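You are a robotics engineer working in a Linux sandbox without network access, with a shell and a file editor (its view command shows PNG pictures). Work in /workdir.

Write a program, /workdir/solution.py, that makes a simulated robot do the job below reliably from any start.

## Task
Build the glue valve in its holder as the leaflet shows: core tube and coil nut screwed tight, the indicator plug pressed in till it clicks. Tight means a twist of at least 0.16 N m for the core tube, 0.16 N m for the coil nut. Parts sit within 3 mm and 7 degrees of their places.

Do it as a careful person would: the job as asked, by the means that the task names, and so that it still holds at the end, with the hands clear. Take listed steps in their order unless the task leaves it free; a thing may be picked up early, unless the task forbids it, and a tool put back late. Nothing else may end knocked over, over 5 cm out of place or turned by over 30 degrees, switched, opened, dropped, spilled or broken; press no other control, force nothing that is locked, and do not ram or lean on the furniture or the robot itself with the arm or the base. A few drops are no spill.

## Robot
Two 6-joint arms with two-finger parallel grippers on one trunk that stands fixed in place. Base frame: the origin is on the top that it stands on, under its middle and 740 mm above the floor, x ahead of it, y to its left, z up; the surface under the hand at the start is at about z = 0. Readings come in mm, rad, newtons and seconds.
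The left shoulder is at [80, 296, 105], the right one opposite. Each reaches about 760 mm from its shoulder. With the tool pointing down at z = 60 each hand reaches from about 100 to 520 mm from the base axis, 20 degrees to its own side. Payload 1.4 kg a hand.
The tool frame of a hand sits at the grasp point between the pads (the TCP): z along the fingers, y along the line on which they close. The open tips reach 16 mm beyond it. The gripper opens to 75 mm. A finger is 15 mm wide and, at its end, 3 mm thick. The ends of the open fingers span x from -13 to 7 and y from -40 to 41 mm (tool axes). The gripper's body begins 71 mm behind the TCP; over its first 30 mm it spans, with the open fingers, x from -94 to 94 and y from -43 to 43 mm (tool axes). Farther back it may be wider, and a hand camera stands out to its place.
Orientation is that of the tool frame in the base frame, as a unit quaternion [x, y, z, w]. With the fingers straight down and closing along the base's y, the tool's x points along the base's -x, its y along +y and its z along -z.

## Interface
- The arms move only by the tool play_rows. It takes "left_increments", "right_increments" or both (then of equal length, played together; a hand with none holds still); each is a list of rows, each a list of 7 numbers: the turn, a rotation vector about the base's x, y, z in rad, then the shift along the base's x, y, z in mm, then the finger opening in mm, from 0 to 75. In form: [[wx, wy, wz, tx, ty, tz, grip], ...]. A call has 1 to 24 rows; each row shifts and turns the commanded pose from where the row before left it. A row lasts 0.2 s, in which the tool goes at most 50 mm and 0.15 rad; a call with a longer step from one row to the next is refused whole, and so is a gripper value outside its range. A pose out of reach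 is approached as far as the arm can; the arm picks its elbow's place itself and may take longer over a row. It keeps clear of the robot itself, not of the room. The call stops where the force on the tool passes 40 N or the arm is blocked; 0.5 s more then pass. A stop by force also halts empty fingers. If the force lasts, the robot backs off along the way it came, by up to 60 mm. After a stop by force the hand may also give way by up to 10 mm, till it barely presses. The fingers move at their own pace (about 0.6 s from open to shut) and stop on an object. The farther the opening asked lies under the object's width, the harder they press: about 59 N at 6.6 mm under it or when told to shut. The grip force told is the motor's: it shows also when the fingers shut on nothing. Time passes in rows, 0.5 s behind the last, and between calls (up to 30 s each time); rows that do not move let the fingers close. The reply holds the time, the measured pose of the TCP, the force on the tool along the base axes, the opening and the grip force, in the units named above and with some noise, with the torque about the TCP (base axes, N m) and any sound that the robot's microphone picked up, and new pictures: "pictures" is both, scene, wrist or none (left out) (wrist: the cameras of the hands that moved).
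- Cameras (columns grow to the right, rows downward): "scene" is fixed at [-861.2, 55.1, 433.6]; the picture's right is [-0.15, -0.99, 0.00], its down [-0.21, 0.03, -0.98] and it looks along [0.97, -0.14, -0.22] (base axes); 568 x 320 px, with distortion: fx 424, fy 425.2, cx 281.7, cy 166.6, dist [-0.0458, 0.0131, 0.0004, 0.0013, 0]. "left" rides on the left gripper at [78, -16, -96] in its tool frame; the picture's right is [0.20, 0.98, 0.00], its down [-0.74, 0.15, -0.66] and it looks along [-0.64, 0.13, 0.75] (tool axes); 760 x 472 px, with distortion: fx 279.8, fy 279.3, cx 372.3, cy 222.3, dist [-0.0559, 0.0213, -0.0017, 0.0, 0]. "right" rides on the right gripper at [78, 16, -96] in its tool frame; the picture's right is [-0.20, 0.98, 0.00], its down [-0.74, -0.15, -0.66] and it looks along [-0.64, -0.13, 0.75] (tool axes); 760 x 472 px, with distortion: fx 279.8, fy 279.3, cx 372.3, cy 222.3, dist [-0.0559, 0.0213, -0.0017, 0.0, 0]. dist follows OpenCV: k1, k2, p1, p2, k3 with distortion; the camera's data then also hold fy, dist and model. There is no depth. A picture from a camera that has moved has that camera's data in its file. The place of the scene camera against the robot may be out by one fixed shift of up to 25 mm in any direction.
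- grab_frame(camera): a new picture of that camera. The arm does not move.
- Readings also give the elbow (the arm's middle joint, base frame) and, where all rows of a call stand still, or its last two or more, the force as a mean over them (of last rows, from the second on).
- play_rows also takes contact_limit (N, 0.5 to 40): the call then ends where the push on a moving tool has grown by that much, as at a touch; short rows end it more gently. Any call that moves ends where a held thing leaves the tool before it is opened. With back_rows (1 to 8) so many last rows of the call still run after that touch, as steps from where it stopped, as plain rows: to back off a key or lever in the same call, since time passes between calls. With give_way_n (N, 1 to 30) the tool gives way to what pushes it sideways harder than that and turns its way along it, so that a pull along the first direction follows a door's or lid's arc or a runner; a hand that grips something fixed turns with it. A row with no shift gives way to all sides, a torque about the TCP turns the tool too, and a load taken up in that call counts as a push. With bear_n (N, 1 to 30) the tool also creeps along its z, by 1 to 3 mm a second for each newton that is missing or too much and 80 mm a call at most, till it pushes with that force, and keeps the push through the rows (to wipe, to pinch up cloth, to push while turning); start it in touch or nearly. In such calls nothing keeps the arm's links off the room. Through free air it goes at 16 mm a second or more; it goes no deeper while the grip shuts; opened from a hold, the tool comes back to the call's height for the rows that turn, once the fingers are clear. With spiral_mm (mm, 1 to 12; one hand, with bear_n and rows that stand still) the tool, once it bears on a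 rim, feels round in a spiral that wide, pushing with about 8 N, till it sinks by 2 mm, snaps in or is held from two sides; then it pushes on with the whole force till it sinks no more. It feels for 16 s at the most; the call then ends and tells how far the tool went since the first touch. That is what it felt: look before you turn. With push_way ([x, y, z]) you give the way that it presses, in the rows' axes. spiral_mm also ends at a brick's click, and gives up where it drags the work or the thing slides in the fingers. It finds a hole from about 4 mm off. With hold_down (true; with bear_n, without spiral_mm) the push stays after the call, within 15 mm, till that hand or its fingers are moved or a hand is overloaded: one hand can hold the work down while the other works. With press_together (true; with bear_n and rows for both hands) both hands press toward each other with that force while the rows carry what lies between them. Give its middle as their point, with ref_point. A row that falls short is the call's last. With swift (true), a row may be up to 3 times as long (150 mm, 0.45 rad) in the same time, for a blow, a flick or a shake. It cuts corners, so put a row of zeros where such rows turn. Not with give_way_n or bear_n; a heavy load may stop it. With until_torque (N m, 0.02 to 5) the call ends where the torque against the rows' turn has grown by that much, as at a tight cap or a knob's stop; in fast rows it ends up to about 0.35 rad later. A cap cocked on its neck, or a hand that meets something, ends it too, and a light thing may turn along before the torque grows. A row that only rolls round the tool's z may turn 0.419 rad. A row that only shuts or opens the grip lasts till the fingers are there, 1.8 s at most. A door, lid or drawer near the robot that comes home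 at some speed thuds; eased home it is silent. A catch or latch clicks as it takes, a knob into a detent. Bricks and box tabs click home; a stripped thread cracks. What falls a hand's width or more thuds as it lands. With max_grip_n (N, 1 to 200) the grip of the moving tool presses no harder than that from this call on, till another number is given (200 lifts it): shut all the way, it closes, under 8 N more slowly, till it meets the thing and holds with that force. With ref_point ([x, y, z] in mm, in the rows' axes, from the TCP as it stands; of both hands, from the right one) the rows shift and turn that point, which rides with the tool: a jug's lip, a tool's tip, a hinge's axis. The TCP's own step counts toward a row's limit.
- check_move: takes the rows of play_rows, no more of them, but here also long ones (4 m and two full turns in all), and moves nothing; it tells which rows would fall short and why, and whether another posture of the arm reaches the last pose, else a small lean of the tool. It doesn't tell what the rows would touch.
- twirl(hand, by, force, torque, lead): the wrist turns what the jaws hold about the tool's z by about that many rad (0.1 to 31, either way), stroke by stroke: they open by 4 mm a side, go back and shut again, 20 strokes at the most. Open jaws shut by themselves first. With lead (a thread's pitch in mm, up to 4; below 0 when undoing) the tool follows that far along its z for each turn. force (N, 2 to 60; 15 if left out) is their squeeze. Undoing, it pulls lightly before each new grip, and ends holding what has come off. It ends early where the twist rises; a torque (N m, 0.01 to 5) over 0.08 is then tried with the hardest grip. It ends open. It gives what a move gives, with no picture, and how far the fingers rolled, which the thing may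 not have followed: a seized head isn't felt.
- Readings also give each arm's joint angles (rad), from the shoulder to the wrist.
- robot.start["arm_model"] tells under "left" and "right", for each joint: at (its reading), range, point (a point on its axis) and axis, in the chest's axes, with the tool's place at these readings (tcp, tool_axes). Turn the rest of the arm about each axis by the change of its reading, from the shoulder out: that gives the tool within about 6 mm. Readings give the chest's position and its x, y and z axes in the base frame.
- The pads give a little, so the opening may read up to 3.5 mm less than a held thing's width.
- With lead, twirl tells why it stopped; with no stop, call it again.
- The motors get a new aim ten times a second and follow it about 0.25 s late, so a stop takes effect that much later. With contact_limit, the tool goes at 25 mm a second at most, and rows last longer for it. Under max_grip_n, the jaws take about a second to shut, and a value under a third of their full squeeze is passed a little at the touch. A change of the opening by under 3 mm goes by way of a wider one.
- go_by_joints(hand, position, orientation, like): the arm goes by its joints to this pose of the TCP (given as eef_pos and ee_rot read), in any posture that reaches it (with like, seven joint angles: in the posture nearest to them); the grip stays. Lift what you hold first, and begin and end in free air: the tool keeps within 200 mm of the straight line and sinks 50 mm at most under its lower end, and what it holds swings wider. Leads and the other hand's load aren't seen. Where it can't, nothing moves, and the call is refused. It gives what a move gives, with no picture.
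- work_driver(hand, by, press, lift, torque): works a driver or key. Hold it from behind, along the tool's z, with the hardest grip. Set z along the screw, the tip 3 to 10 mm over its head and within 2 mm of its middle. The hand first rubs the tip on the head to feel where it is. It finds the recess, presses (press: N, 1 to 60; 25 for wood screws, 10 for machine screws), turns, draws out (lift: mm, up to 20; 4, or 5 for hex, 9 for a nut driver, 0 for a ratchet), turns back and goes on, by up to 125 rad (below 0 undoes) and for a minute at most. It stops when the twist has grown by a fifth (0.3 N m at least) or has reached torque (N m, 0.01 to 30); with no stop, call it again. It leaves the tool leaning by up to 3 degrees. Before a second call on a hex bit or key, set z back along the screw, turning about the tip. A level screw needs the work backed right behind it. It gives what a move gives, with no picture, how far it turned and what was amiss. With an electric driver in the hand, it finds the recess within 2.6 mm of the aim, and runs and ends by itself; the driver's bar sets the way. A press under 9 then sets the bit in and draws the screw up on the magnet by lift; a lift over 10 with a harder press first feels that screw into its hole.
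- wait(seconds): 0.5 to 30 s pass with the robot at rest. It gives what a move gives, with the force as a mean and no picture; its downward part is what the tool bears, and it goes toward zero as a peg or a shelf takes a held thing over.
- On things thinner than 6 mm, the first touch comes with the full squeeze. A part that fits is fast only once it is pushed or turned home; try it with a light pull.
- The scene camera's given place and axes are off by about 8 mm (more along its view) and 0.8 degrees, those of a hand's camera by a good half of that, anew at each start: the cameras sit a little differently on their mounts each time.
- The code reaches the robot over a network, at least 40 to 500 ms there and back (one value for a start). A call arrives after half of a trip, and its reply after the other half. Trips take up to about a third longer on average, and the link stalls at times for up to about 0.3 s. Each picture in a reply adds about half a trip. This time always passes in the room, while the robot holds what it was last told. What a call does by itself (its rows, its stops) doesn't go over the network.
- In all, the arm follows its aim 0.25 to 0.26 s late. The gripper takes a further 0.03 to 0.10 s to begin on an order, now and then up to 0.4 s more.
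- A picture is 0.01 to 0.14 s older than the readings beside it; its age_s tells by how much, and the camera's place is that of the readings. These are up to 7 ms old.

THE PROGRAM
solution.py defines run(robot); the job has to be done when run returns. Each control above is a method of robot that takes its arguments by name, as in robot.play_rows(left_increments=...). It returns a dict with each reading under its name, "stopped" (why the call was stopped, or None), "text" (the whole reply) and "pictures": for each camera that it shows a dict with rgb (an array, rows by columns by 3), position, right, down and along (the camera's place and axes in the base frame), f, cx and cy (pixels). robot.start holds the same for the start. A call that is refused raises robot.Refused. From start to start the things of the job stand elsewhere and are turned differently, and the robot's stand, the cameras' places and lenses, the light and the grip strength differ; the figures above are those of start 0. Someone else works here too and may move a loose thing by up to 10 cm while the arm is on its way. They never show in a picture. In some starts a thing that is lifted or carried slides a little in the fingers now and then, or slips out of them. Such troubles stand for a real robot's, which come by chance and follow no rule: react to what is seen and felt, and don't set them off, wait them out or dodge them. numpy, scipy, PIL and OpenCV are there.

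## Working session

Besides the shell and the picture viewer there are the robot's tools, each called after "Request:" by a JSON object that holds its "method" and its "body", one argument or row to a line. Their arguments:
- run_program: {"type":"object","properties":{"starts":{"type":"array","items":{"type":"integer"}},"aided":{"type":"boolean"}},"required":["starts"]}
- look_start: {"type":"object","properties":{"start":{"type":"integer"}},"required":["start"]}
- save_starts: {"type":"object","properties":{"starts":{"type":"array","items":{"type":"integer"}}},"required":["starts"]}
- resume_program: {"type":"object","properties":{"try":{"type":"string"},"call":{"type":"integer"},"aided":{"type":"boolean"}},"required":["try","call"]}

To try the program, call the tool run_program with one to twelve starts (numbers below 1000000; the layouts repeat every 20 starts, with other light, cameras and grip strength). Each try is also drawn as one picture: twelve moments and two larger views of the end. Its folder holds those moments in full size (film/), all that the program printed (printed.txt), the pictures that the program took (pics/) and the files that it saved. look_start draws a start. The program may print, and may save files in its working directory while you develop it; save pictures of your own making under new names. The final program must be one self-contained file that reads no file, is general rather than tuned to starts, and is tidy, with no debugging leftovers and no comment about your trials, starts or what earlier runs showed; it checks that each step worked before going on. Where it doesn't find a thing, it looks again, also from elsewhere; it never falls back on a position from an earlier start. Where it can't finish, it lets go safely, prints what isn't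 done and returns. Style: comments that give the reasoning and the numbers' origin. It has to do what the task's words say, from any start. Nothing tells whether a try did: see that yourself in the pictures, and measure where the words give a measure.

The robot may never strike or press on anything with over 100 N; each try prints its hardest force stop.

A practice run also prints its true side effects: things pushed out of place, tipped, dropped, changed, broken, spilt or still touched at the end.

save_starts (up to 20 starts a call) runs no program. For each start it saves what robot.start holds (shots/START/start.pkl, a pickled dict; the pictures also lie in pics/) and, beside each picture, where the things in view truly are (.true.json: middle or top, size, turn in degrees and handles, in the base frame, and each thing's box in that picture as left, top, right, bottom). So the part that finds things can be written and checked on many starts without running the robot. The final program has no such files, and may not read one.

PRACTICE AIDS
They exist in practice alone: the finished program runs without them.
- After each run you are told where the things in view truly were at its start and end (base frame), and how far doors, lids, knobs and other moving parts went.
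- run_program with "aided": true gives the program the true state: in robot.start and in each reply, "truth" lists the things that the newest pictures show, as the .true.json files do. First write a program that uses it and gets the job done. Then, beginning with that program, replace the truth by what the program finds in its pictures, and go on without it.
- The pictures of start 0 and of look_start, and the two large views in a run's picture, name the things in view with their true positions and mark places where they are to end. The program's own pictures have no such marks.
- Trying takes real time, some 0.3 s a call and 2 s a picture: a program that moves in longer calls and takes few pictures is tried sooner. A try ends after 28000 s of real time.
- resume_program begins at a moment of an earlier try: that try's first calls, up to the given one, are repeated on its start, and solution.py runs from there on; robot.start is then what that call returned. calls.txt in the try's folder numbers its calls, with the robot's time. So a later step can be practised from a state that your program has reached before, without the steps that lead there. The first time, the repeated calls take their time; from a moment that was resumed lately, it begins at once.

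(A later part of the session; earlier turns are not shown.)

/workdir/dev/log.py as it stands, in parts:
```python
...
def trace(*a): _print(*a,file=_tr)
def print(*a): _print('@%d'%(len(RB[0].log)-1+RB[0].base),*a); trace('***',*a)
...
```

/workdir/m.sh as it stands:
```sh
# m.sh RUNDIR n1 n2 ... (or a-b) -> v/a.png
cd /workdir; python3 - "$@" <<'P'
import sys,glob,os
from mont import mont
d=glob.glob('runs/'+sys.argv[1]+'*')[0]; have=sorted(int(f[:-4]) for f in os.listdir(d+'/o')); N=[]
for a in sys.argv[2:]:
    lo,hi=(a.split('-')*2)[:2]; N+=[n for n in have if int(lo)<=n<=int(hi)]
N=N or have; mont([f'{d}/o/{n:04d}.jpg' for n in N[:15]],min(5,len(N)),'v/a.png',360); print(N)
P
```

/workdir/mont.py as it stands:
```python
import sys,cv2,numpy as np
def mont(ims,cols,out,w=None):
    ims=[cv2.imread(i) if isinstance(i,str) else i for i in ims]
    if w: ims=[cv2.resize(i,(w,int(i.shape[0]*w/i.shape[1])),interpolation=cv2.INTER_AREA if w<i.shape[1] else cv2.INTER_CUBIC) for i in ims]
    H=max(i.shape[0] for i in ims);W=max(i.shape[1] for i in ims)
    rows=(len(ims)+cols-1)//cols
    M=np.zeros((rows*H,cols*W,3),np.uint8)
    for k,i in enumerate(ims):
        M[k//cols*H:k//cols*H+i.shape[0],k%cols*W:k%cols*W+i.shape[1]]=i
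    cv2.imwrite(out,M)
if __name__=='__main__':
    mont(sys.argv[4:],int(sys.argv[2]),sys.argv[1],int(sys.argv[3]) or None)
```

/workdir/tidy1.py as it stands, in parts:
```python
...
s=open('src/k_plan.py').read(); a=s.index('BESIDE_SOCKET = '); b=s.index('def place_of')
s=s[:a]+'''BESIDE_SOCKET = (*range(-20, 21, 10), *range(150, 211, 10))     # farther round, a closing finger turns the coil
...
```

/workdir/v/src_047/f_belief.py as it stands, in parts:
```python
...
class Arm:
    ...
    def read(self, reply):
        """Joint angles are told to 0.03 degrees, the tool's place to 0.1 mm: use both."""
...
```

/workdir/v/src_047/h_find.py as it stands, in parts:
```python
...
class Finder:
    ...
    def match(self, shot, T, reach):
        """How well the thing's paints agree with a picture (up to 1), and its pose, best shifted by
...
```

View /workdir/v/a.png

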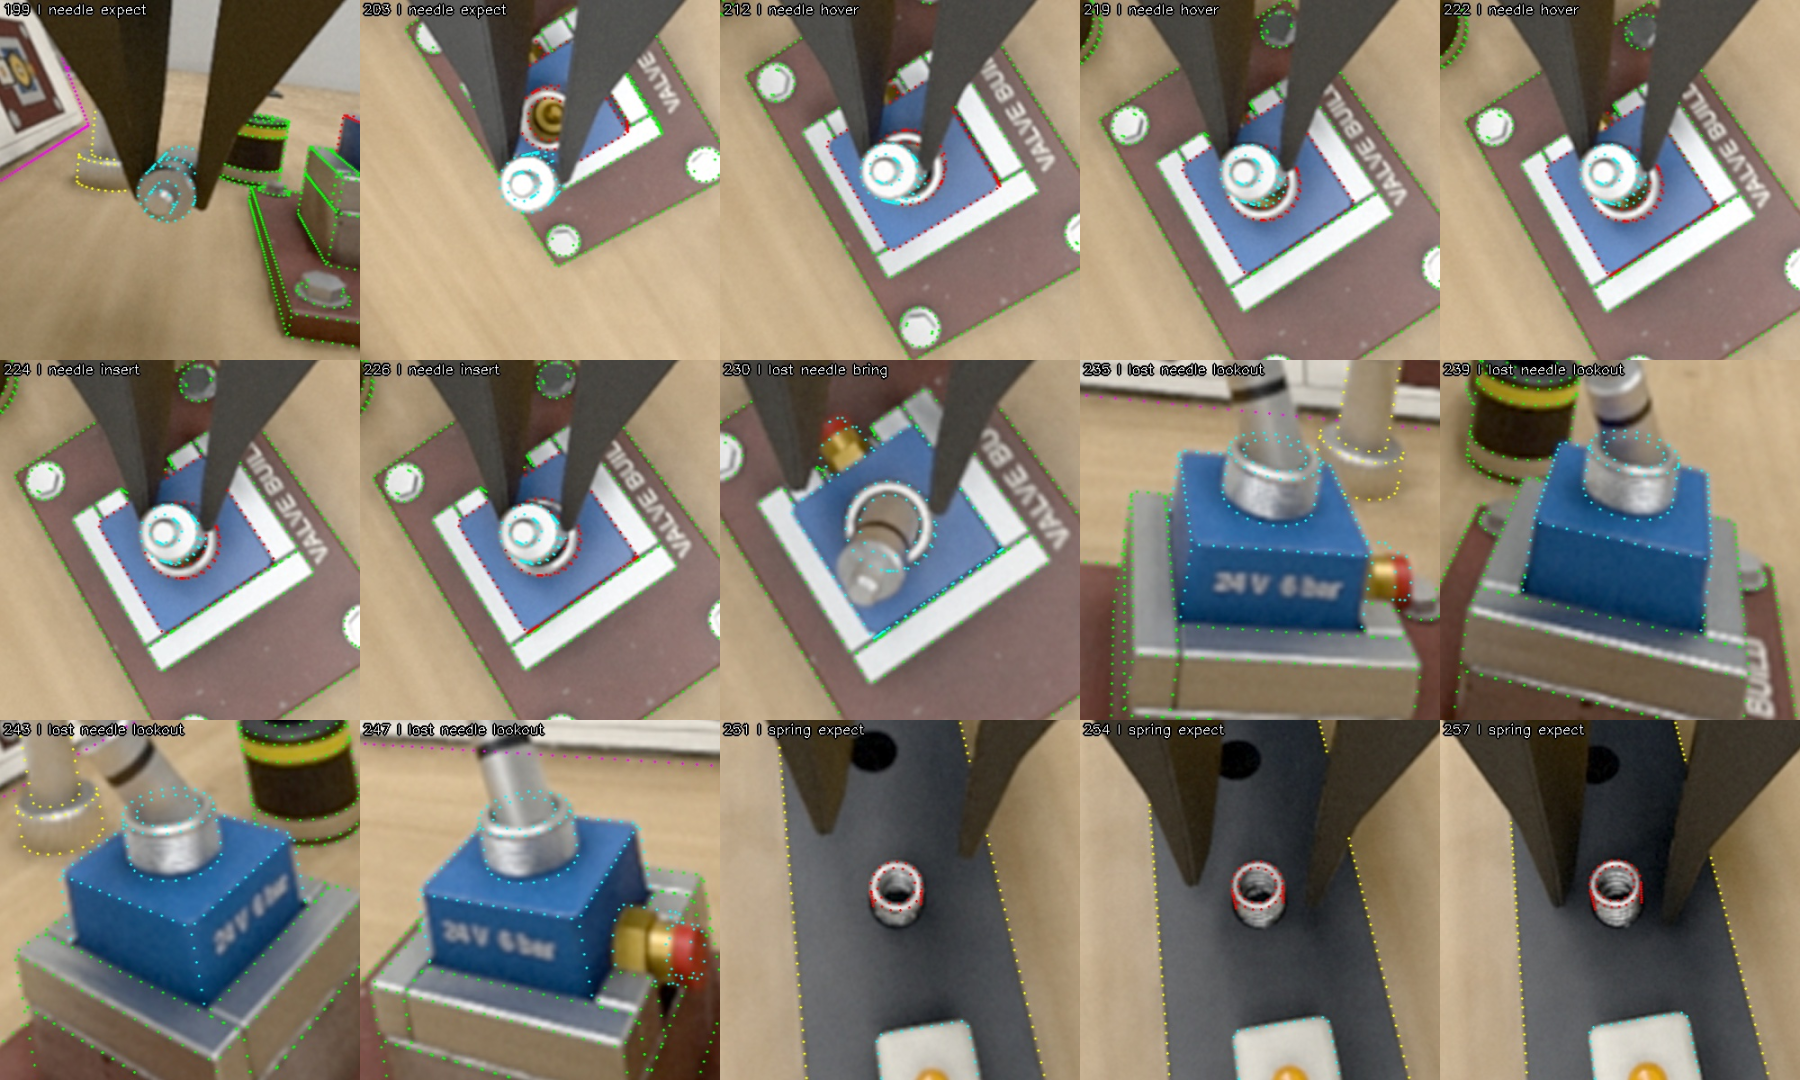

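```bash
cd /workdir; cat > a32.py <<'E'
import glob,re,sys
for d in sorted(glob.glob('runs/03[5-9]_*')+glob.glob('runs/04[0-9]_*')):
    try: L=open(d+'/trace.txt').read().split('\n')
    except: continue
    cur=None
    for l in L:
        m=re.match(r'plan needle ([\d.]+) (\w+) lean (-?[\d.]+) .*None',l)
        if m: cur=[d[5:],m[2][0],m[3],m[1],[],set()]; continue
        if cur is None: continue
        m=re.match(r'\d+ (\w) (hover|insert|expect|witnesses) needle .*depth (-?[\d.]+) sd \[(.*?)\] z (-?[\d.]+) tilt ([\d.]+) \| true .*foot (-?\d+) tilt (\d+)',l)
        if m:
            cur[5].add(m[1])
            if m[2]=='insert': cur[4].append('d%s(sd%.1f) dz%+.1f t%s/%s'%(m[3],float(m[4].split()[2]),float(m[5])-float(m[7]),m[6],m[8]))
        if l.startswith('***'):
            print(*cur[:4],''.join(sorted(cur[5])),' | '.join(cur[4][:4]),len(cur[4]),l[:50]); cur=None
E
python3 a32.py | sort -k3,3n | cut -c1-200
```

```text
038_start40 r -68.0 11.5 r d3.7(sd0.8) dz+0.0 t1.0/1 | d4.0(sd0.7) dz-0.3 t0.8/1 2 *** ok needle 267 38.0 2
035_start1 l -60.0 12.2   0 *** ! play_rows None ['left hand out of reach, app
035_start5 l -60.0 9.9 l d4.1(sd0.7) dz-0.4 t1.2/1 | d4.0(sd0.7) dz-0.3 t0.7/0 2 *** ok needle 210 38.0 1
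036_start17 r -60.0 9.5   0 *** ! play_rows stopped in row 9 (right hand): the
036_start26 r -60.0 9.4 r d4.9(sd0.7) dz-1.3 t1.1/0 | d4.6(sd0.7) dz-1.0 t0.9/0 2 *** ok needle 283 38.0 2
036_start30 l -60.0 10.9 l d4.1(sd0.4) dz-0.4 t0.6/1 | d4.3(sd0.4) dz-0.6 t0.9/0 2 *** ok needle 330 38.0 1
036_start32 r -60.0 11.8   0 *** ! play_rows stopped in row 11 (left hand): the
036_start32 r -60.0 14.2   0 *** ! play_rows stopped in row 21 (left hand): the
038_start48 l -60.0 10.2 l d3.9(sd0.7) dz-1.9 t0.8/0 | d3.7(sd0.7) dz-1.7 t1.4/2 2 *** ok needle 194 38.0 2
038_start49 r -60.0 9.1 r d4.1(sd0.7) dz-0.1 t1.1/0 | d4.0(sd0.7) dz-0.1 t0.7/1 2 *** ok needle 265 38.0 2
038_start50 l -60.0 11.7 l d3.8(sd0.4) dz-0.1 t0.9/0 | d3.7(sd0.4) dz+0.0 t0.9/0 2 *** ok needle 289 38.0 1
039_start41 l -60.0 12.3 l d2.8(sd0.6) dz+1.2 t1.5/1 | d2.6(sd0.6) dz+1.4 t0.9/0 2 *** ok needle 351 38.0 1
039_start58 r -60.0 12.9 lr d4.6(sd0.4) dz+0.1 t0.8/1 | d4.3(sd0.4) dz+0.4 t0.5/0 2 *** ok needle 173 38.0 2
039_start69 r -60.0 8.8 r d4.3(sd0.9) dz+0.5 t0.5/1 | d4.4(sd0.9) dz+0.5 t0.7/1 2 *** ok needle 287 38.0 1
046_start60 r -60.0 9.7 r d4.1(sd0.8) dz-0.2 t1.3/1 | d4.7(sd0.8) dz-0.8 t0.5/0 2 *** ok needle 232 38.0 2
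046_start70 l -60.0 12.1 l d3.9(sd0.4) dz-0.4 t0.6/1 | d4.1(sd0.4) dz-0.5 t0.5/0 2 *** ok needle 265 38.0 2
046_start75 l -60.0 10.2 l d3.6(sd0.8) dz+0.1 t1.3/0 | d3.5(sd0.7) dz+0.2 t0.9/0 2 *** ok needle 248 38.0 2
046_start86 r -60.0 8.7   0 *** needle: the needle is not seen where it was
046_start86 r -60.0 9.6 r d4.6(sd0.7) dz-0.3 t0.8/0 | d4.7(sd0.7) dz-0.4 t0.5/0 2 *** ok needle 225 38.0 1
047_start77 r -60.0 9.6 r d3.5(sd0.4) dz+0.3 t1.2/1 | d3.6(sd0.4) dz+0.2 t0.8/0 2 *** ok needle 184 38.0 2
035_start14 l -52.0 11.0 l d4.9(sd0.9) dz+1.7 t1.1/1 | d4.9(sd0.9) dz+1.8 t0.6/1 2 *** ok needle 252 38.0 3
035_start16 l -52.0 8.3 l d3.5(sd0.7) dz+0.3 t0.2/0 | d3.4(sd0.7) dz+0.4 t0.6/1 2 *** ok needle 249 38.0 2
035_start2 l -52.0 8.0 l d3.9(sd1.1) dz+1.0 t0.6/1 | d3.9(sd1.1) dz+1.0 t0.1/0 2 *** ok needle 213 38.0 1
036_start25 l -52.0 8.8 l d4.3(sd0.8) dz-0.4 t1.2/1 | d4.3(sd0.8) dz-0.4 t0.2/0 2 *** ok needle 213 38.0 2
036_start31 r -52.0 7.7 r d4.2(sd0.8) dz+0.8 t1.4/1 | d4.2(sd0.8) dz+0.8 t0.6/1 2 *** ok needle 254 38.0 2
036_start33 l -52.0 9.8 l d4.0(sd0.6) dz-0.1 t1.1/1 | d4.0(sd0.6) dz-0.1 t0.5/0 2 *** ok needle 165 38.0 3
037_start17 r -52.0 8.8 r d3.1(sd1.1) dz+0.6 t0.9/1 | d3.2(sd1.1) dz+0.5 t0.5/0 2 *** ok needle 311 38.0 1
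038_start43 l -52.0 8.8 l d2.9(sd1.0) dz+0.0 t0.4/1 | d2.9(sd0.9) dz+0.0 t0.5/1 2 *** ok needle 236 38.0 2
038_start44 l -52.0 9.6 l d4.2(sd0.6) dz-0.4 t1.0/1 | d4.0(sd0.6) dz-0.1 t0.8/1 2 *** ok needle 271 38.0 2
038_start53 l -52.0 9.7 l d4.1(sd0.6) dz-0.2 t1.5/1 | d4.0(sd0.6) dz-0.1 t0.5/0 2 *** ok needle 173 38.0 2
039_start42 l -52.0 7.9 l d3.6(sd0.9) dz+0.2 t1.3/1 | d3.6(sd0.9) dz+0.3 t0.8/1 2 *** ok needle 279 38.0 2
039_start47 l -52.0 8.6 l d3.8(sd0.9) dz+0.2 t0.8/1 | d3.7(sd0.8) dz+0.4 t0.7/1 2 *** ok needle 324 38.0 3
046_start63 l -52.0 9.0 l d3.5(sd0.8) dz+1.3 t1.3/1 | d3.5(sd0.8) dz+1.3 t0.7/0 2 *** ok needle 244 38.0 2
046_start76 l -52.0 8.3 l  0 *** needle: the left hand would have to swing too 
046_start78 l -52.0 7.6 l d3.4(sd1.0) dz+0.4 t1.1/1 | d3.2(sd1.0) dz+0.6 t0.6/0 2 *** ok needle 193 38.0 1
046_start89 r -52.0 8.9 r d3.1(sd0.9) dz-0.2 t0.4/0 | d3.2(sd0.8) dz-0.3 t0.4/1 2 *** ok needle 260 38.0 1
047_start61 r -52.0 8.2 lr d4.4(sd0.4) dz+0.4 t1.4/4 | d4.6(sd0.4) dz+0.2 t0.4/4 2 *** ok needle 223 37.0 5
047_start62 l -52.0 8.1 l d3.8(sd0.9) dz+0.2 t1.7/1 | d3.9(sd0.9) dz+0.0 t0.9/1 2 *** ok needle 212 38.0 3
047_start64 l -52.0 13.0 l d4.0(sd0.7) dz-1.3 t0.9/1 | d3.9(sd0.7) dz-1.2 t0.9/1 2 *** ok needle 213 38.0 2
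047_start64 l -52.0 9.5   0 *** needle: the needle is not seen where it was
047_start65 l -52.0 8.5 lr d2.9(sd0.3) dz-0.2 t1.4/1 | d3.0(sd0.4) dz-0.3 t1.1/0 2 *** ok needle 243 38.0 2
047_start67 l -52.0 8.1 l d2.6(sd0.8) dz+0.2 t1.1/1 | d2.4(sd0.8) dz+0.3 t0.9/1 2 *** ok needle 270 38.0 3
047_start68 l -52.0 9.1 l d4.0(sd0.8) dz-0.9 t1.3/1 | d3.7(sd0.7) dz-0.6 t0.5/1 2 *** ok needle 196 38.0 2
047_start71 r -52.0 8.2 r d3.7(sd0.9) dz-0.5 t1.2/1 | d3.9(sd0.9) dz-0.7 t0.4/0 2 *** ok needle 354 38.0 1
047_start73 l -52.0 9.6 l d3.3(sd1.8) dz-4.4 t0.8/7 | d3.7(sd1.7) dz-4.8 t0.6/7 2 *** needle: the needle did not stay in the valve
047_start74 l -52.0 12.4 l d4.7(sd1.0) dz+1.8 t1.4/2 | d4.9(sd1.0) dz+1.6 t0.4/1 2 *** ok needle 264 38.0 1
035_start12 r -45.0 14.9   0 *** ! play_rows None ['right hand out of reach, ap
036_start27 r 60.0 12.2 lr d6.6(sd0.1) dz-0.6 t1.2/1 1 *** ok needle 281 38.0 3
035_start1 r 68.0 11.7 lr d8.3(sd0.1) dz-0.5 t2.1/1 1 *** ok needle 264 38.0 3
035_start12 l 68.0 13.7 lr d9.0(sd0.2) dz-1.3 t1.8/1 1 *** ok needle 407 38.0 2
035_start15 r 68.0 10.9 lr d8.7(sd0.6) dz-0.8 t5.5/2 1 *** ok needle 236 38.0 3
036_start18 r 68.0 12.3 lr d8.4(sd0.1) dz-0.8 t1.0/1 1 *** ok needle 168 38.0 2
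036_start19 l 68.0 11.9 lr d6.5(sd0.1) dz-0.5 t1.6/1 1 *** ok needle 194 38.0 2
036_start32 l 68.0 14.8 lr d1.0(sd0.2) dz-1.3 t0.6/3 | d0.7(sd0.2) dz-1.0 t0.4/3 | d0.1(sd0.2) dz-0.5 t0.6/3 | d7.5(sd0.2) dz+0.1 t2.0/3 4 *** ok needle 331 38.0 3
038_start46 r 68.0 10.5 lr d8.4(sd0.1) dz-0.8 t1.5/1 1 *** ok needle 243 38.0 3
039_start55 r 68.0 11.0 lr d7.5(sd0.1) dz-0.1 t1.4/1 1 *** ok needle 303 38.0 3
044_start52 l 68.0 13.1 lr d7.1(sd0.2) dz-0.3 t1.7/1 1 *** ok needle 337 38.0 3
046_start59 l 68.0 11.9 lr d0.8(sd0.2) dz-0.9 t0.5/4 | d0.6(sd0.1) dz-0.6 t0.4/4 | d-0.3(sd0.1) dz+0.4 t1.0/4 | d0.4(sd0.1) dz-0.3 t0.8/4 8 *** ok needle 303 38.0 3
046_start72 l 68.0 12.1 lr d7.9(sd0.2) dz-0.1 t1.8/1 1 *** ok needle 361 38.0 3
```

```bash
cd /workdir; awk '/CHECKPOINT coil/,/CHECKPOINT nut/' runs/047_start74/trace.txt | cut -c1-200 | head -120
```

```text
CHECKPOINT coil 523
plan coil 8.6 right lean -22.0 at [145. -91.   0.] None
527 r expect coil hol=0.59/0.7 coi=0.61/0.8 |  z 0.0 tilt 0.1 | true [160, -101, 18] foot 0 tilt 0 yaw 118
530 r expect coil coi=0.57/1.2 |  z 0.0 tilt 0.1 | true [160, -101, 18] foot 0 tilt 0 yaw 118
534 r expect coil coi=0.51/1.0 |  z 0.0 tilt 0.1 | true [160, -101, 18] foot 0 tilt 0 yaw 118
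538 r seize coil coi=0.55/2.4 |  z 0.5 tilt 8.8 | true [164, -101, 18] foot 0 tilt 1 yaw 128
540 r expect coil hol=0.67/0.6 coi=0.48/1.0 |  z 28.6 tilt 9.2 | true [165, -99, 46] foot 27 tilt 1 yaw 128
544 r expect coil hol=0.79/0.9 coi=0.51/1.7 | xy [ 0.11 -3.58] depth -24.0 sd [0.51 0.59 1.16] z 125.9 tilt 1.5 | true [372, -59, 143] foot 120 tilt 9 yaw -81
571 r hover coil hol=0.80/0.6 coi=0.52/0.8 tub=0.75/0.5 | xy [-0.76 -1.16] depth -1.5 sd [0.32 0.34 1.14] z 103.4 tilt 0.4 | true [375, -58, 121] foot 97 tilt 10 yaw -86
585 r hover coil hol=0.80/0.7 coi=0.53/0.7 tub=0.76/0.5 | xy [-0.56 -1.33] depth -1.7 sd [0.28 0.31 1.05] z 103.6 tilt 0.5 | true [375, -58, 121] foot 98 tilt 10 yaw -86
599 r hover coil hol=0.79/1.2 coi=0.51/0.6 tub=0.77/0.6 | xy [-0.84 -1.27] depth -2.0 sd [0.27 0.28 1.  ] z 103.9 tilt 0.7 | true [375, -58, 122] foot 98 tilt 9 yaw -87
601 r insert coil hol=0.78/0.9 coi=0.51/0.5 tub=0.58/1.3 | xy [-1.08 -1.67] depth 0.1 sd [0.25 0.26 0.95] z 101.7 tilt 0.4 | true [374, -57, 120] foot 96 tilt 10 yaw -86
616 r hover coil hol=0.80/1.4 coi=0.52/0.6 tub=0.67/0.2 | xy [-0.19 -0.62] depth -1.8 sd [0.25 0.25 0.94] z 103.6 tilt 0.6 | true [375, -58, 121] foot 97 tilt 11 yaw -87
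630 r hover coil hol=0.77/0.5 coi=0.48/0.6 tub=0.67/0.2 | xy [-0.5  -0.67] depth -2.1 sd [0.25 0.25 0.94] z 103.9 tilt 0.5 | true [375, -58, 122] foot 97 tilt 11 yaw -87
644 r hover coil hol=0.77/0.5 coi=0.51/0.6 tub=0.74/0.3 | xy [-0.79 -1.36] depth -2.9 sd [0.24 0.25 0.91] z 104.7 tilt 0.3 | true [375, -58, 122] foot 98 tilt 10 yaw -86
646 r insert coil hol=0.77/1.1 coi=0.51/0.6 tub=0.46/1.4 | xy [-0.34 -0.93] depth -0.4 sd [0.22 0.23 0.86] z 102.2 tilt 0.8 | true [375, -58, 120] foot 96 tilt 11 yaw -86
661 r hover coil hol=0.79/0.6 coi=0.50/0.7 tub=0.63/0.1 | xy [-0.52 -0.34] depth -1.5 sd [0.23 0.24 0.87] z 103.3 tilt 0.6 | true [376, -58, 121] foot 97 tilt 10 yaw -87
675 r hover coil hol=0.78/0.6 coi=0.52/0.6 tub=0.64/0.1 | xy [-0.55 -0.3 ] depth -1.6 sd [0.23 0.23 0.87] z 103.4 tilt 0.4 | true [376, -58, 121] foot 97 tilt 10 yaw -87
689 r hover coil hol=0.80/0.7 coi=0.52/0.6 tub=0.59/0.2 | xy [-0.32 -0.17] depth -1.5 sd [0.22 0.23 0.85] z 103.3 tilt 0.5 | true [376, -58, 121] foot 97 tilt 10 yaw -87
691 r insert coil hol=0.75/1.4 coi=0.51/0.6 tub=0.44/1.2 | xy [-0.04  0.33] depth -0.3 sd [0.21 0.22 0.81] z 102.1 tilt 0.6 | true [376, -58, 121] foot 96 tilt 11 yaw -87
706 r hover coil hol=0.77/0.4 coi=0.53/0.6 tub=0.76/0.2 | xy [-0.55 -1.93] depth -1.9 sd [0.22 0.25 0.82] z 103.7 tilt 0.3 | true [374, -58, 121] foot 97 tilt 11 yaw -87
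720 r hover coil hol=0.80/1.1 coi=0.52/0.7 tub=0.75/0.2 | xy [-0.32 -1.77] depth -1.8 sd [0.22 0.24 0.8 ] z 103.6 tilt 0.4 | true [375, -58, 121] foot 97 tilt 11 yaw -87
734 r hover coil hol=0.78/0.4 coi=0.53/0.7 tub=0.74/0.2 | xy [-0.45 -2.1 ] depth -1.7 sd [0.22 0.25 0.8 ] z 103.5 tilt 0.4 | true [374, -58, 121] foot 97 tilt 11 yaw -87
736 r insert coil hol=0.77/2.7 coi=0.53/0.6 tub=0.52/1.6 | xy [-0.1  -1.55] depth -0.5 sd [0.21 0.22 0.77] z 102.2 tilt 1.1 | true [374, -58, 120] foot 96 tilt 11 yaw -86
742 r hover coil hol=0.80/1.1 coi=0.51/0.7 tub=0.73/0.7 | xy [-1.24 -0.69] depth -1.6 sd [0.22 0.21 0.79] z 103.3 tilt 0.8 | true [375, -57, 121] foot 96 tilt 11 yaw -86
756 r hover coil hol=0.81/1.2 coi=0.51/0.6 tub=0.55/0.5 | xy [-0.36 -0.53] depth -1.7 sd [0.22 0.22 0.78] z 103.4 tilt 0.5 | true [376, -58, 121] foot 97 tilt 11 yaw -87
770 r hover coil hol=0.80/0.9 coi=0.52/0.7 tub=0.74/0.4 | xy [-1.04 -0.88] depth -1.6 sd [0.22 0.21 0.79] z 103.3 tilt 0.4 | true [375, -58, 121] foot 97 tilt 10 yaw -87
772 r insert coil hol=0.78/1.2 coi=0.49/0.7 tub=0.52/1.1 | xy [-0.89 -0.54] depth -0.3 sd [0.21 0.2  0.75] z 102.0 tilt 0.9 | true [375, -57, 121] foot 96 tilt 11 yaw -86
787 r hover coil hol=0.79/1.2 coi=0.49/0.7 tub=0.56/0.3 | xy [-0.03 -0.44] depth -1.6 sd [0.21 0.21 0.77] z 103.3 tilt 0.6 | true [376, -59, 121] foot 97 tilt 10 yaw -87
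801 r hover coil hol=0.82/1.2 coi=0.47/0.6 tub=0.63/0.2 | xy [ 0.24 -1.22] depth -1.4 sd [0.21 0.22 0.76] z 103.2 tilt 0.8 | true [375, -59, 121] foot 97 tilt 10 yaw -87
815 r hover coil hol=0.85/1.4 coi=0.47/0.5 tub=0.57/0.2 | xy [ 0.57 -0.81] depth -1.8 sd [0.21 0.22 0.75] z 103.5 tilt 0.6 | true [376, -59, 122] foot 98 tilt 10 yaw -87
817 r insert coil hol=0.76/2.4 coi=0.50/0.6 tub=0.24/0.2 | xy [ 1.09 -0.06] depth -0.8 sd [0.22 0.22 0.72] z 102.5 tilt 0.1 | true [376, -59, 121] foot 97 tilt 11 yaw -86
832 r hover coil hol=0.81/0.8 coi=0.50/0.6 tub=0.63/0.3 | xy [-2.14 -0.3 ] depth -1.7 sd [0.24 0.2  0.76] z 103.4 tilt 0.7 | true [376, -56, 121] foot 97 tilt 10 yaw -87
846 r hover coil hol=0.80/0.4 coi=0.51/0.6 tub=0.63/0.3 | xy [-1.76 -0.08] depth -2.0 sd [0.22 0.2  0.76] z 103.6 tilt 0.4 | true [376, -57, 121] foot 97 tilt 11 yaw -87
860 r hover coil hol=0.80/0.9 coi=0.50/0.5 tub=0.54/0.2 | xy [-1.74  0.2 ] depth -1.8 sd [0.22 0.2  0.76] z 103.4 tilt 0.6 | true [376, -57, 121] foot 97 tilt 11 yaw -87
862 r insert coil hol=0.78/1.5 coi=0.49/0.6 tub=0.51/0.8 | xy [-1.71  0.52] depth -0.6 sd [0.21 0.18 0.72] z 102.3 tilt 0.9 | true [376, -56, 121] foot 96 tilt 11 yaw -86
877 r hover coil hol=0.79/0.7 coi=0.52/0.6 tub=0.68/0.3 | xy [ 0.56 -2.07] depth -1.8 sd [0.21 0.24 0.75] z 103.5 tilt 0.9 | true [374, -59, 121] foot 96 tilt 11 yaw -87
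883 r hover coil hol=0.82/0.9 coi=0.49/0.6 tub=0.66/0.4 | xy [ 0.49 -1.65] depth -1.9 sd [0.2  0.22 0.73] z 103.6 tilt 0.8 | true [375, -59, 121] foot 98 tilt 10 yaw -87
897 r hover coil hol=0.84/1.4 coi=0.47/0.5 tub=0.58/0.1 | xy [ 0.9  -1.97] depth -1.5 sd [0.2  0.23 0.73] z 103.2 tilt 1.0 | true [374, -60, 121] foot 97 tilt 10 yaw -87
899 r insert coil hol=0.77/2.2 coi=0.51/0.6 tub=0.26/0.3 | xy [ 1.39 -1.21] depth -0.5 sd [0.22 0.22 0.7 ] z 102.1 tilt 0.5 | true [375, -59, 121] foot 97 tilt 11 yaw -87
914 r hover coil hol=0.80/0.6 coi=0.51/0.6 tub=0.54/0.3 | xy [ 0.11 -0.07] depth -1.7 sd [0.21 0.21 0.76] z 103.4 tilt 0.9 | true [376, -59, 121] foot 97 tilt 11 yaw -87
928 r hover coil hol=0.79/0.4 coi=0.53/0.6 tub=0.52/0.4 | xy [ 0.28 -0.21] depth -1.8 sd [0.21 0.21 0.74] z 103.5 tilt 1.0 | true [376, -59, 121] foot 97 tilt 11 yaw -87
942 r hover coil hol=0.77/0.5 coi=0.54/0.6 tub=0.53/0.6 | xy [ 0.18 -0.  ] depth -1.8 sd [0.21 0.21 0.74] z 103.4 tilt 0.8 | true [376, -59, 121] foot 97 tilt 11 yaw -86
944 r insert coil hol=0.78/0.7 coi=0.55/0.6 tub=0.42/0.9 | xy [0.1  0.25] depth -0.9 sd [0.19 0.19 0.7 ] z 102.5 tilt 0.8 | true [376, -58, 121] foot 97 tilt 11 yaw -86
959 r hover coil hol=0.81/1.2 coi=0.49/0.5 tub=0.72/0.2 | xy [-1.29 -1.93] depth -1.6 sd [0.21 0.22 0.74] z 103.2 tilt 0.9 | true [374, -57, 121] foot 97 tilt 11 yaw -87
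973 r hover coil hol=0.81/0.9 coi=0.50/0.5 tub=0.70/0.5 | xy [-2.32 -1.64] depth -1.7 sd [0.23 0.2  0.74] z 103.4 tilt 0.9 | true [375, -56, 121] foot 97 tilt 10 yaw -86
987 r hover coil hol=0.82/0.7 coi=0.49/0.4 tub=0.73/0.2 | xy [-1.41 -2.19] depth -1.5 sd [0.21 0.22 0.73] z 103.1 tilt 0.9 | true [374, -57, 121] foot 97 tilt 10 yaw -86
989 r insert coil hol=0.81/0.5 coi=0.54/0.4 tub=0.75/0.8 | xy [-1.26 -2.  ] depth -0.7 sd [0.19 0.21 0.68] z 102.3 tilt 0.8 | true [374, -57, 121] foot 96 tilt 11 yaw -86
*** coil: the coil does not go in
992 r recover coil hol=0.82/0.6 coi=0.54/0.6 tub=0.37/0.0 | xy [-2.35 -3.65] depth -22.8 sd [0.35 0.38 0.65] z 124.5 tilt 0.7 | true [373, -56, 142] foot 118 tilt 10 yaw -86
996 r put_down coil coi=0.49/0.5 |  z 6.9 tilt 0.7 | true [217, -293, 23] foot 0 tilt 9 yaw -156
998 r put_down coil coi=0.46/0.4 |  z 2.6 tilt 0.7 | true [219, -296, 19] foot -4 tilt 10 yaw -156
1002 r put_down coil coi=0.66/4.1 |  z 2.4 tilt 2.3 | true [217, -301, 18] foot 0 tilt 0 yaw -158
find coil 1 (np.float64(0.55), np.int64(1), array([ 206., -304.,   18.]), np.float64(1.0)) ([217.0, -301.0, 18.0], 0)
1006 lookout (no coil)
lookout [ 204. -304.   19.] ('right', array([ 166., -435.,  147.]))
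find coil 2 (np.float64(0.98), np.int64(2), array([ 205., -304.,   18.]), np.float64(1.0)) ([217.0, -301.0, 18.0], 0)
*** plan coil 7.8 right lean -15.0 at [ 193. -309.   -0.] [ 218. -238.    0.]
1010 r expect coil hol=0.54/0.7 coi=0.56/0.5 |  z -0.0 tilt 0.0 | true [217, -301, 18] foot 0 tilt 0 yaw -158
1013 r expect coil hol=0.51/0.7 coi=0.51/2.0 |  z 0.0 tilt 0.0 | true [217, -301, 18] foot 0 tilt 0 yaw -158
1016 r expect coil hol=0.54/1.3 coi=0.48/1.1 |  z 0.0 tilt 0.0 | true [217, -301, 18] foot 0 tilt 0 yaw -158
1019 r seize coil hol=0.52/0.8 coi=0.45/0.7 |  z 0.0 tilt 0.2 | true [217, -301, 18] foot 0 tilt 0 yaw -158
1021 r expect coil hol=0.54/0.6 coi=0.47/0.6 |  z 28.3 tilt 0.2 | true [221, -300, 46] foot 28 tilt 0 yaw -158
1025 r put_down coil hol=0.51/1.7 coi=0.42/0.4 |  z 10.7 tilt 0.4 | true [223, -223, 28] foot 10 tilt 0 yaw -67
1027 r put_down coil hol=0.53/0.9 coi=0.43/0.5 |  z 0.0 tilt 0.3 | true [223, -223, 18] foot 0 tilt 0 yaw -67
1031 r put_down coil hol=0.52/0.5 coi=0.48/1.3 |  z 0.0 tilt 1.9 | true [223, -223, 18] foot 0 tilt 0 yaw -67
plan coil 4.0 right lean -22.0 at [ 218. -239.    0.] None
1036 r expect coil hol=0.63/0.5 coi=0.63/1.4 |  z 0.2 tilt 1.2 | true [223, -223, 18] foot 0 tilt 0 yaw -67
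1039 r expect coil hol=0.65/0.7 coi=0.59/1.1 |  z 0.4 tilt 1.1 | true [223, -223, 18] foot 0 tilt 0 yaw -67
1042 r expect coil hol=0.66/0.9 coi=0.58/1.0 |  z 0.5 tilt 1.0 | true [223, -223, 18] foot 0 tilt 0 yaw -67
1044 r seize coil hol=0.65/0.4 coi=0.55/1.1 |  z 0.6 tilt 0.8 | true [223, -223, 18] foot 0 tilt 0 yaw -67
1046 r expect coil hol=0.62/0.6 coi=0.58/0.7 |  z 28.5 tilt 1.2 | true [225, -224, 46] foot 27 tilt 1 yaw -67
1049 r expect coil hol=0.75/1.2 coi=0.57/0.9 | xy [3.34 0.94] depth -25.7 sd [0.46 0.47 0.75] z 127.6 tilt 1.3 | true [376, -60, 145] foot 126 tilt 2 yaw -90
1053 l witnesses coil hol=0.63/2.2 coi=0.51/1.9 tub=0.56/0.2 | xy [3.52 0.92] depth -25.9 sd [0.49 0.4  0.3 ] z 127.8 tilt 1.7 | true [376, -60, 145] foot 125 tilt 2 yaw -90
1073 r hover coil hol=0.72/0.5 coi=0.57/0.8 tub=0.60/0.7 | xy [0.72 0.67] depth -2.1 sd [0.27 0.3  0.58] z 104.1 tilt 0.6 | true [376, -58, 122] foot 103 tilt 1 yaw -90
1074 l hover coil hol=0.65/0.8 tub=0.51/0.3 coi=0.53/1.5 | xy [0.82 0.6 ] depth -2.0 sd [0.28 0.27 0.3 ] z 103.9 tilt 0.7 | true [376, -58, 121] foot 103 tilt 1 yaw -90
1088 r hover coil hol=0.72/1.0 coi=0.58/0.6 tub=0.75/0.3 | xy [1.05 0.22] depth -1.4 sd [0.24 0.26 0.53] z 103.4 tilt 0.8 | true [375, -58, 121] foot 102 tilt 1 yaw -90
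1089 l hover coil hol=0.63/0.8 tub=0.52/0.4 coi=0.53/1.4 | xy [1.16 0.14] depth -1.1 sd [0.26 0.25 0.29] z 103.0 tilt 0.9 | true [375, -58, 121] foot 102 tilt 1 yaw -90
1103 r hover coil hol=0.70/0.8 coi=0.55/0.6 tub=0.72/0.3 | xy [1.33 0.39] depth -1.7 sd [0.23 0.25 0.5 ] z 103.6 tilt 0.9 | true [375, -58, 121] foot 102 tilt 1 yaw -90
1104 l hover coil hol=0.63/0.7 tub=0.57/0.4 coi=0.53/1.4 | xy [1.4  0.33] depth -1.5 sd [0.25 0.24 0.29] z 103.5 tilt 1.0 | true [375, -58, 121] foot 102 tilt 1 yaw -90
1106 r insert coil hol=0.70/1.0 coi=0.57/0.4 tub=0.51/0.6 | xy [ 0.43 -0.02] depth 8.2 sd [0.19 0.21 0.38] z 93.8 tilt 1.7 | true [376, -57, 112] foot 93 tilt 2 yaw -90
1108 r insert coil hol=0.69/0.6 coi=0.55/0.8 tub=0.52/0.3 | xy [ 0.07 -0.17] depth 35.4 sd [0.2  0.2  0.42] z 66.5 tilt 0.1 | true [375, -57, 84] foot 66 tilt 0 yaw -90
1112 bring (no coil)
*** ok coil 1112 66.0 0
CHECKPOINT nut 1112
```

```bash
cd /workdir; awk '/CHECKPOINT needle/,/CHECKPOINT spring/' runs/047_start65/trace.txt | tail -14 | cut -c1-190; awk '/CHECKPOINT needle/,/CHECKPOINT spring/' runs/047_start77/trace.txt | tail -14 | cut -c1-190; cat a9.py; ./m.sh 047_start65 215-243
```

```text
203 l expect needle nee=0.44/0.5 |  z 6.3 tilt 89.4 | true [224, -143, 6] foot -3 tilt 90 yaw -155
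207 l seize needle nee=0.53/0.5 |  z 6.1 tilt 89.2 | true [224, -143, 6] foot -3 tilt 90 yaw -155
209 l expect needle hol=0.62/0.2 nee=0.51/0.6 |  z 35.9 tilt 89.0 | true [224, -142, 36] foot 27 tilt 90 yaw -155
213 l expect needle hol=0.69/1.2 nee=0.59/0.4 bod=0.58/0.5 | xy [-2.29 -1.34] depth -24.9 sd [0.42 0.45 0.92] z 70.8 tilt 1.3 | true [323, 32, 95] foot 71 tilt 1 yaw -76
217 r witnesses needle hol=0.48/1.2 bod=0.43/0.5 nee=0.51/0.6 | xy [-2.37 -1.4 ] depth -25.1 sd [0.37 0.42 0.37] z 70.8 tilt 1.3 | true [323, 32, 95] foot 71 tilt 1 yaw -76
228 l hover needle hol=0.69/1.3 nee=0.54/0.6 bod=0.53/0.8 | xy [-0.36  0.51] depth -3.7 sd [0.27 0.29 0.53] z 49.4 tilt 0.6 | true [325, 30, 74] foot 50 tilt 1 yaw -76
229 r hover needle hol=0.50/0.7 bod=0.43/0.5 nee=0.52/0.9 | xy [-0.44  0.52] depth -4.0 sd [0.26 0.28 0.3 ] z 49.7 tilt 0.6 | true [325, 30, 74] foot 50 tilt 1 yaw -76
234 l hover needle hol=0.67/1.2 nee=0.56/0.6 bod=0.56/0.8 | xy [0.03 0.51] depth -2.1 sd [0.24 0.25 0.38] z 47.8 tilt 0.8 | true [325, 30, 72] foot 48 tilt 1 yaw -76
235 r hover needle hol=0.50/0.5 bod=0.44/0.3 nee=0.52/0.4 | xy [-0.03  0.47] depth -2.2 sd [0.24 0.25 0.28] z 47.9 tilt 0.8 | true [325, 30, 72] foot 48 tilt 1 yaw -76
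237 l insert needle hol=0.63/1.4 nee=0.56/0.5 bod=0.55/0.9 | xy [-0.05 -0.18] depth 2.9 sd [0.21 0.22 0.34] z 42.8 tilt 1.4 | true [324, 30, 67] foot 43 tilt 1 yaw -76
239 l insert needle hol=0.65/1.4 nee=0.56/0.6 bod=0.52/0.9 | xy [ 0.2  -0.13] depth 3.0 sd [0.21 0.22 0.36] z 42.7 tilt 1.1 | true [324, 29, 67] foot 43 tilt 0 yaw -76
243 bring (no needle)
*** ok needle 243 38.0 2
CHECKPOINT spring 243
CHECKPOINT needle 145
plan needle 9.6 right lean -60.0 at [253.  62.   6.] None
149 r expect needle hol=0.58/0.5 nee=0.54/0.4 |  z 6.3 tilt 90.0 | true [225, 61, 6] foot 0 tilt 90 yaw -86
152 r expect needle hol=0.66/0.7 nee=0.48/0.6 |  z 6.3 tilt 90.0 | true [225, 61, 6] foot 0 tilt 90 yaw -86
158 r expect needle hol=0.65/0.9 nee=0.50/0.9 |  z 6.3 tilt 90.0 | true [225, 61, 6] foot 0 tilt 90 yaw -86
161 r seize needle hol=0.65/0.7 nee=0.47/0.9 |  z 6.2 tilt 89.6 | true [225, 61, 7] foot 0 tilt 90 yaw -87
163 r expect needle hol=0.58/0.7 nee=0.45/0.7 |  z 36.5 tilt 89.5 | true [225, 61, 37] foot 30 tilt 90 yaw -87
167 r expect needle hol=0.73/2.0 nee=0.47/0.4 bod=0.54/0.4 | xy [6.42 0.52] depth -25.5 sd [0.4  0.33 0.47] z 71.4 tilt 1.4 | true [325, -26, 95] foot 71 tilt 1 yaw 71
176 r hover needle hol=0.73/1.3 nee=0.53/0.4 bod=0.55/0.4 | xy [-0.37  0.18] depth -2.7 sd [0.32 0.23 0.45] z 48.5 tilt 0.4 | true [325, -19, 73] foot 48 tilt 1 yaw 72
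178 r insert needle hol=0.71/0.8 nee=0.50/0.4 bod=0.54/0.3 | xy [0.58 0.59] depth 3.5 sd [0.29 0.21 0.44] z 42.3 tilt 1.2 | true [325, -20, 66] foot 42 tilt 1 yaw 72
180 r insert needle hol=0.69/1.4 nee=0.48/0.3 bod=0.53/0.2 | xy [0.49 0.66] depth 3.6 sd [0.29 0.2  0.43] z 42.2 tilt 0.8 | true [325, -20, 66] foot 42 tilt 0 yaw 72
184 bring (no needle)
*** ok needle 184 38.0 2
CHECKPOINT spring 184
from off import *
run=sys.argv[1]; L=pickle.load(open(f'runs/{run}/log.pkl','rb')); W=World(pickle.load(open(f'runs/{run}/first.pkl','rb')))
for a in sys.argv[2:]:
    lo,hi=(a.split('-')*2)[:2]
    for n in range(int(lo),int(hi)+1):
        e=L[n]; r=e['rep']; A=e['args']; h=A.get('hand') or ('left' if 'left_increments' in A else 'right'); arm=W.arms[h]; q=arm.links.posture(r[h+'_joint angles'])
        pl=e.get('play'); o=W.other(arm); qo=o.links.posture(r[o.name+'_joint angles'])
        print(n,e['call'][:4],h[0],len(A.get(h+'_increments',[])),pl and pl[-1],'q',(q/DEG).round(),'p',np.round(r[h+'_eef_pos']),'el',np.round(r[h+'_elbow']),'F',np.round(r[h+'_force']),'other',np.round(r[o.name+'_eef_pos']),(r['stopped'] or '')[:90])
    print()
[217, 228, 229, 234, 235, 237, 239, 243]
```

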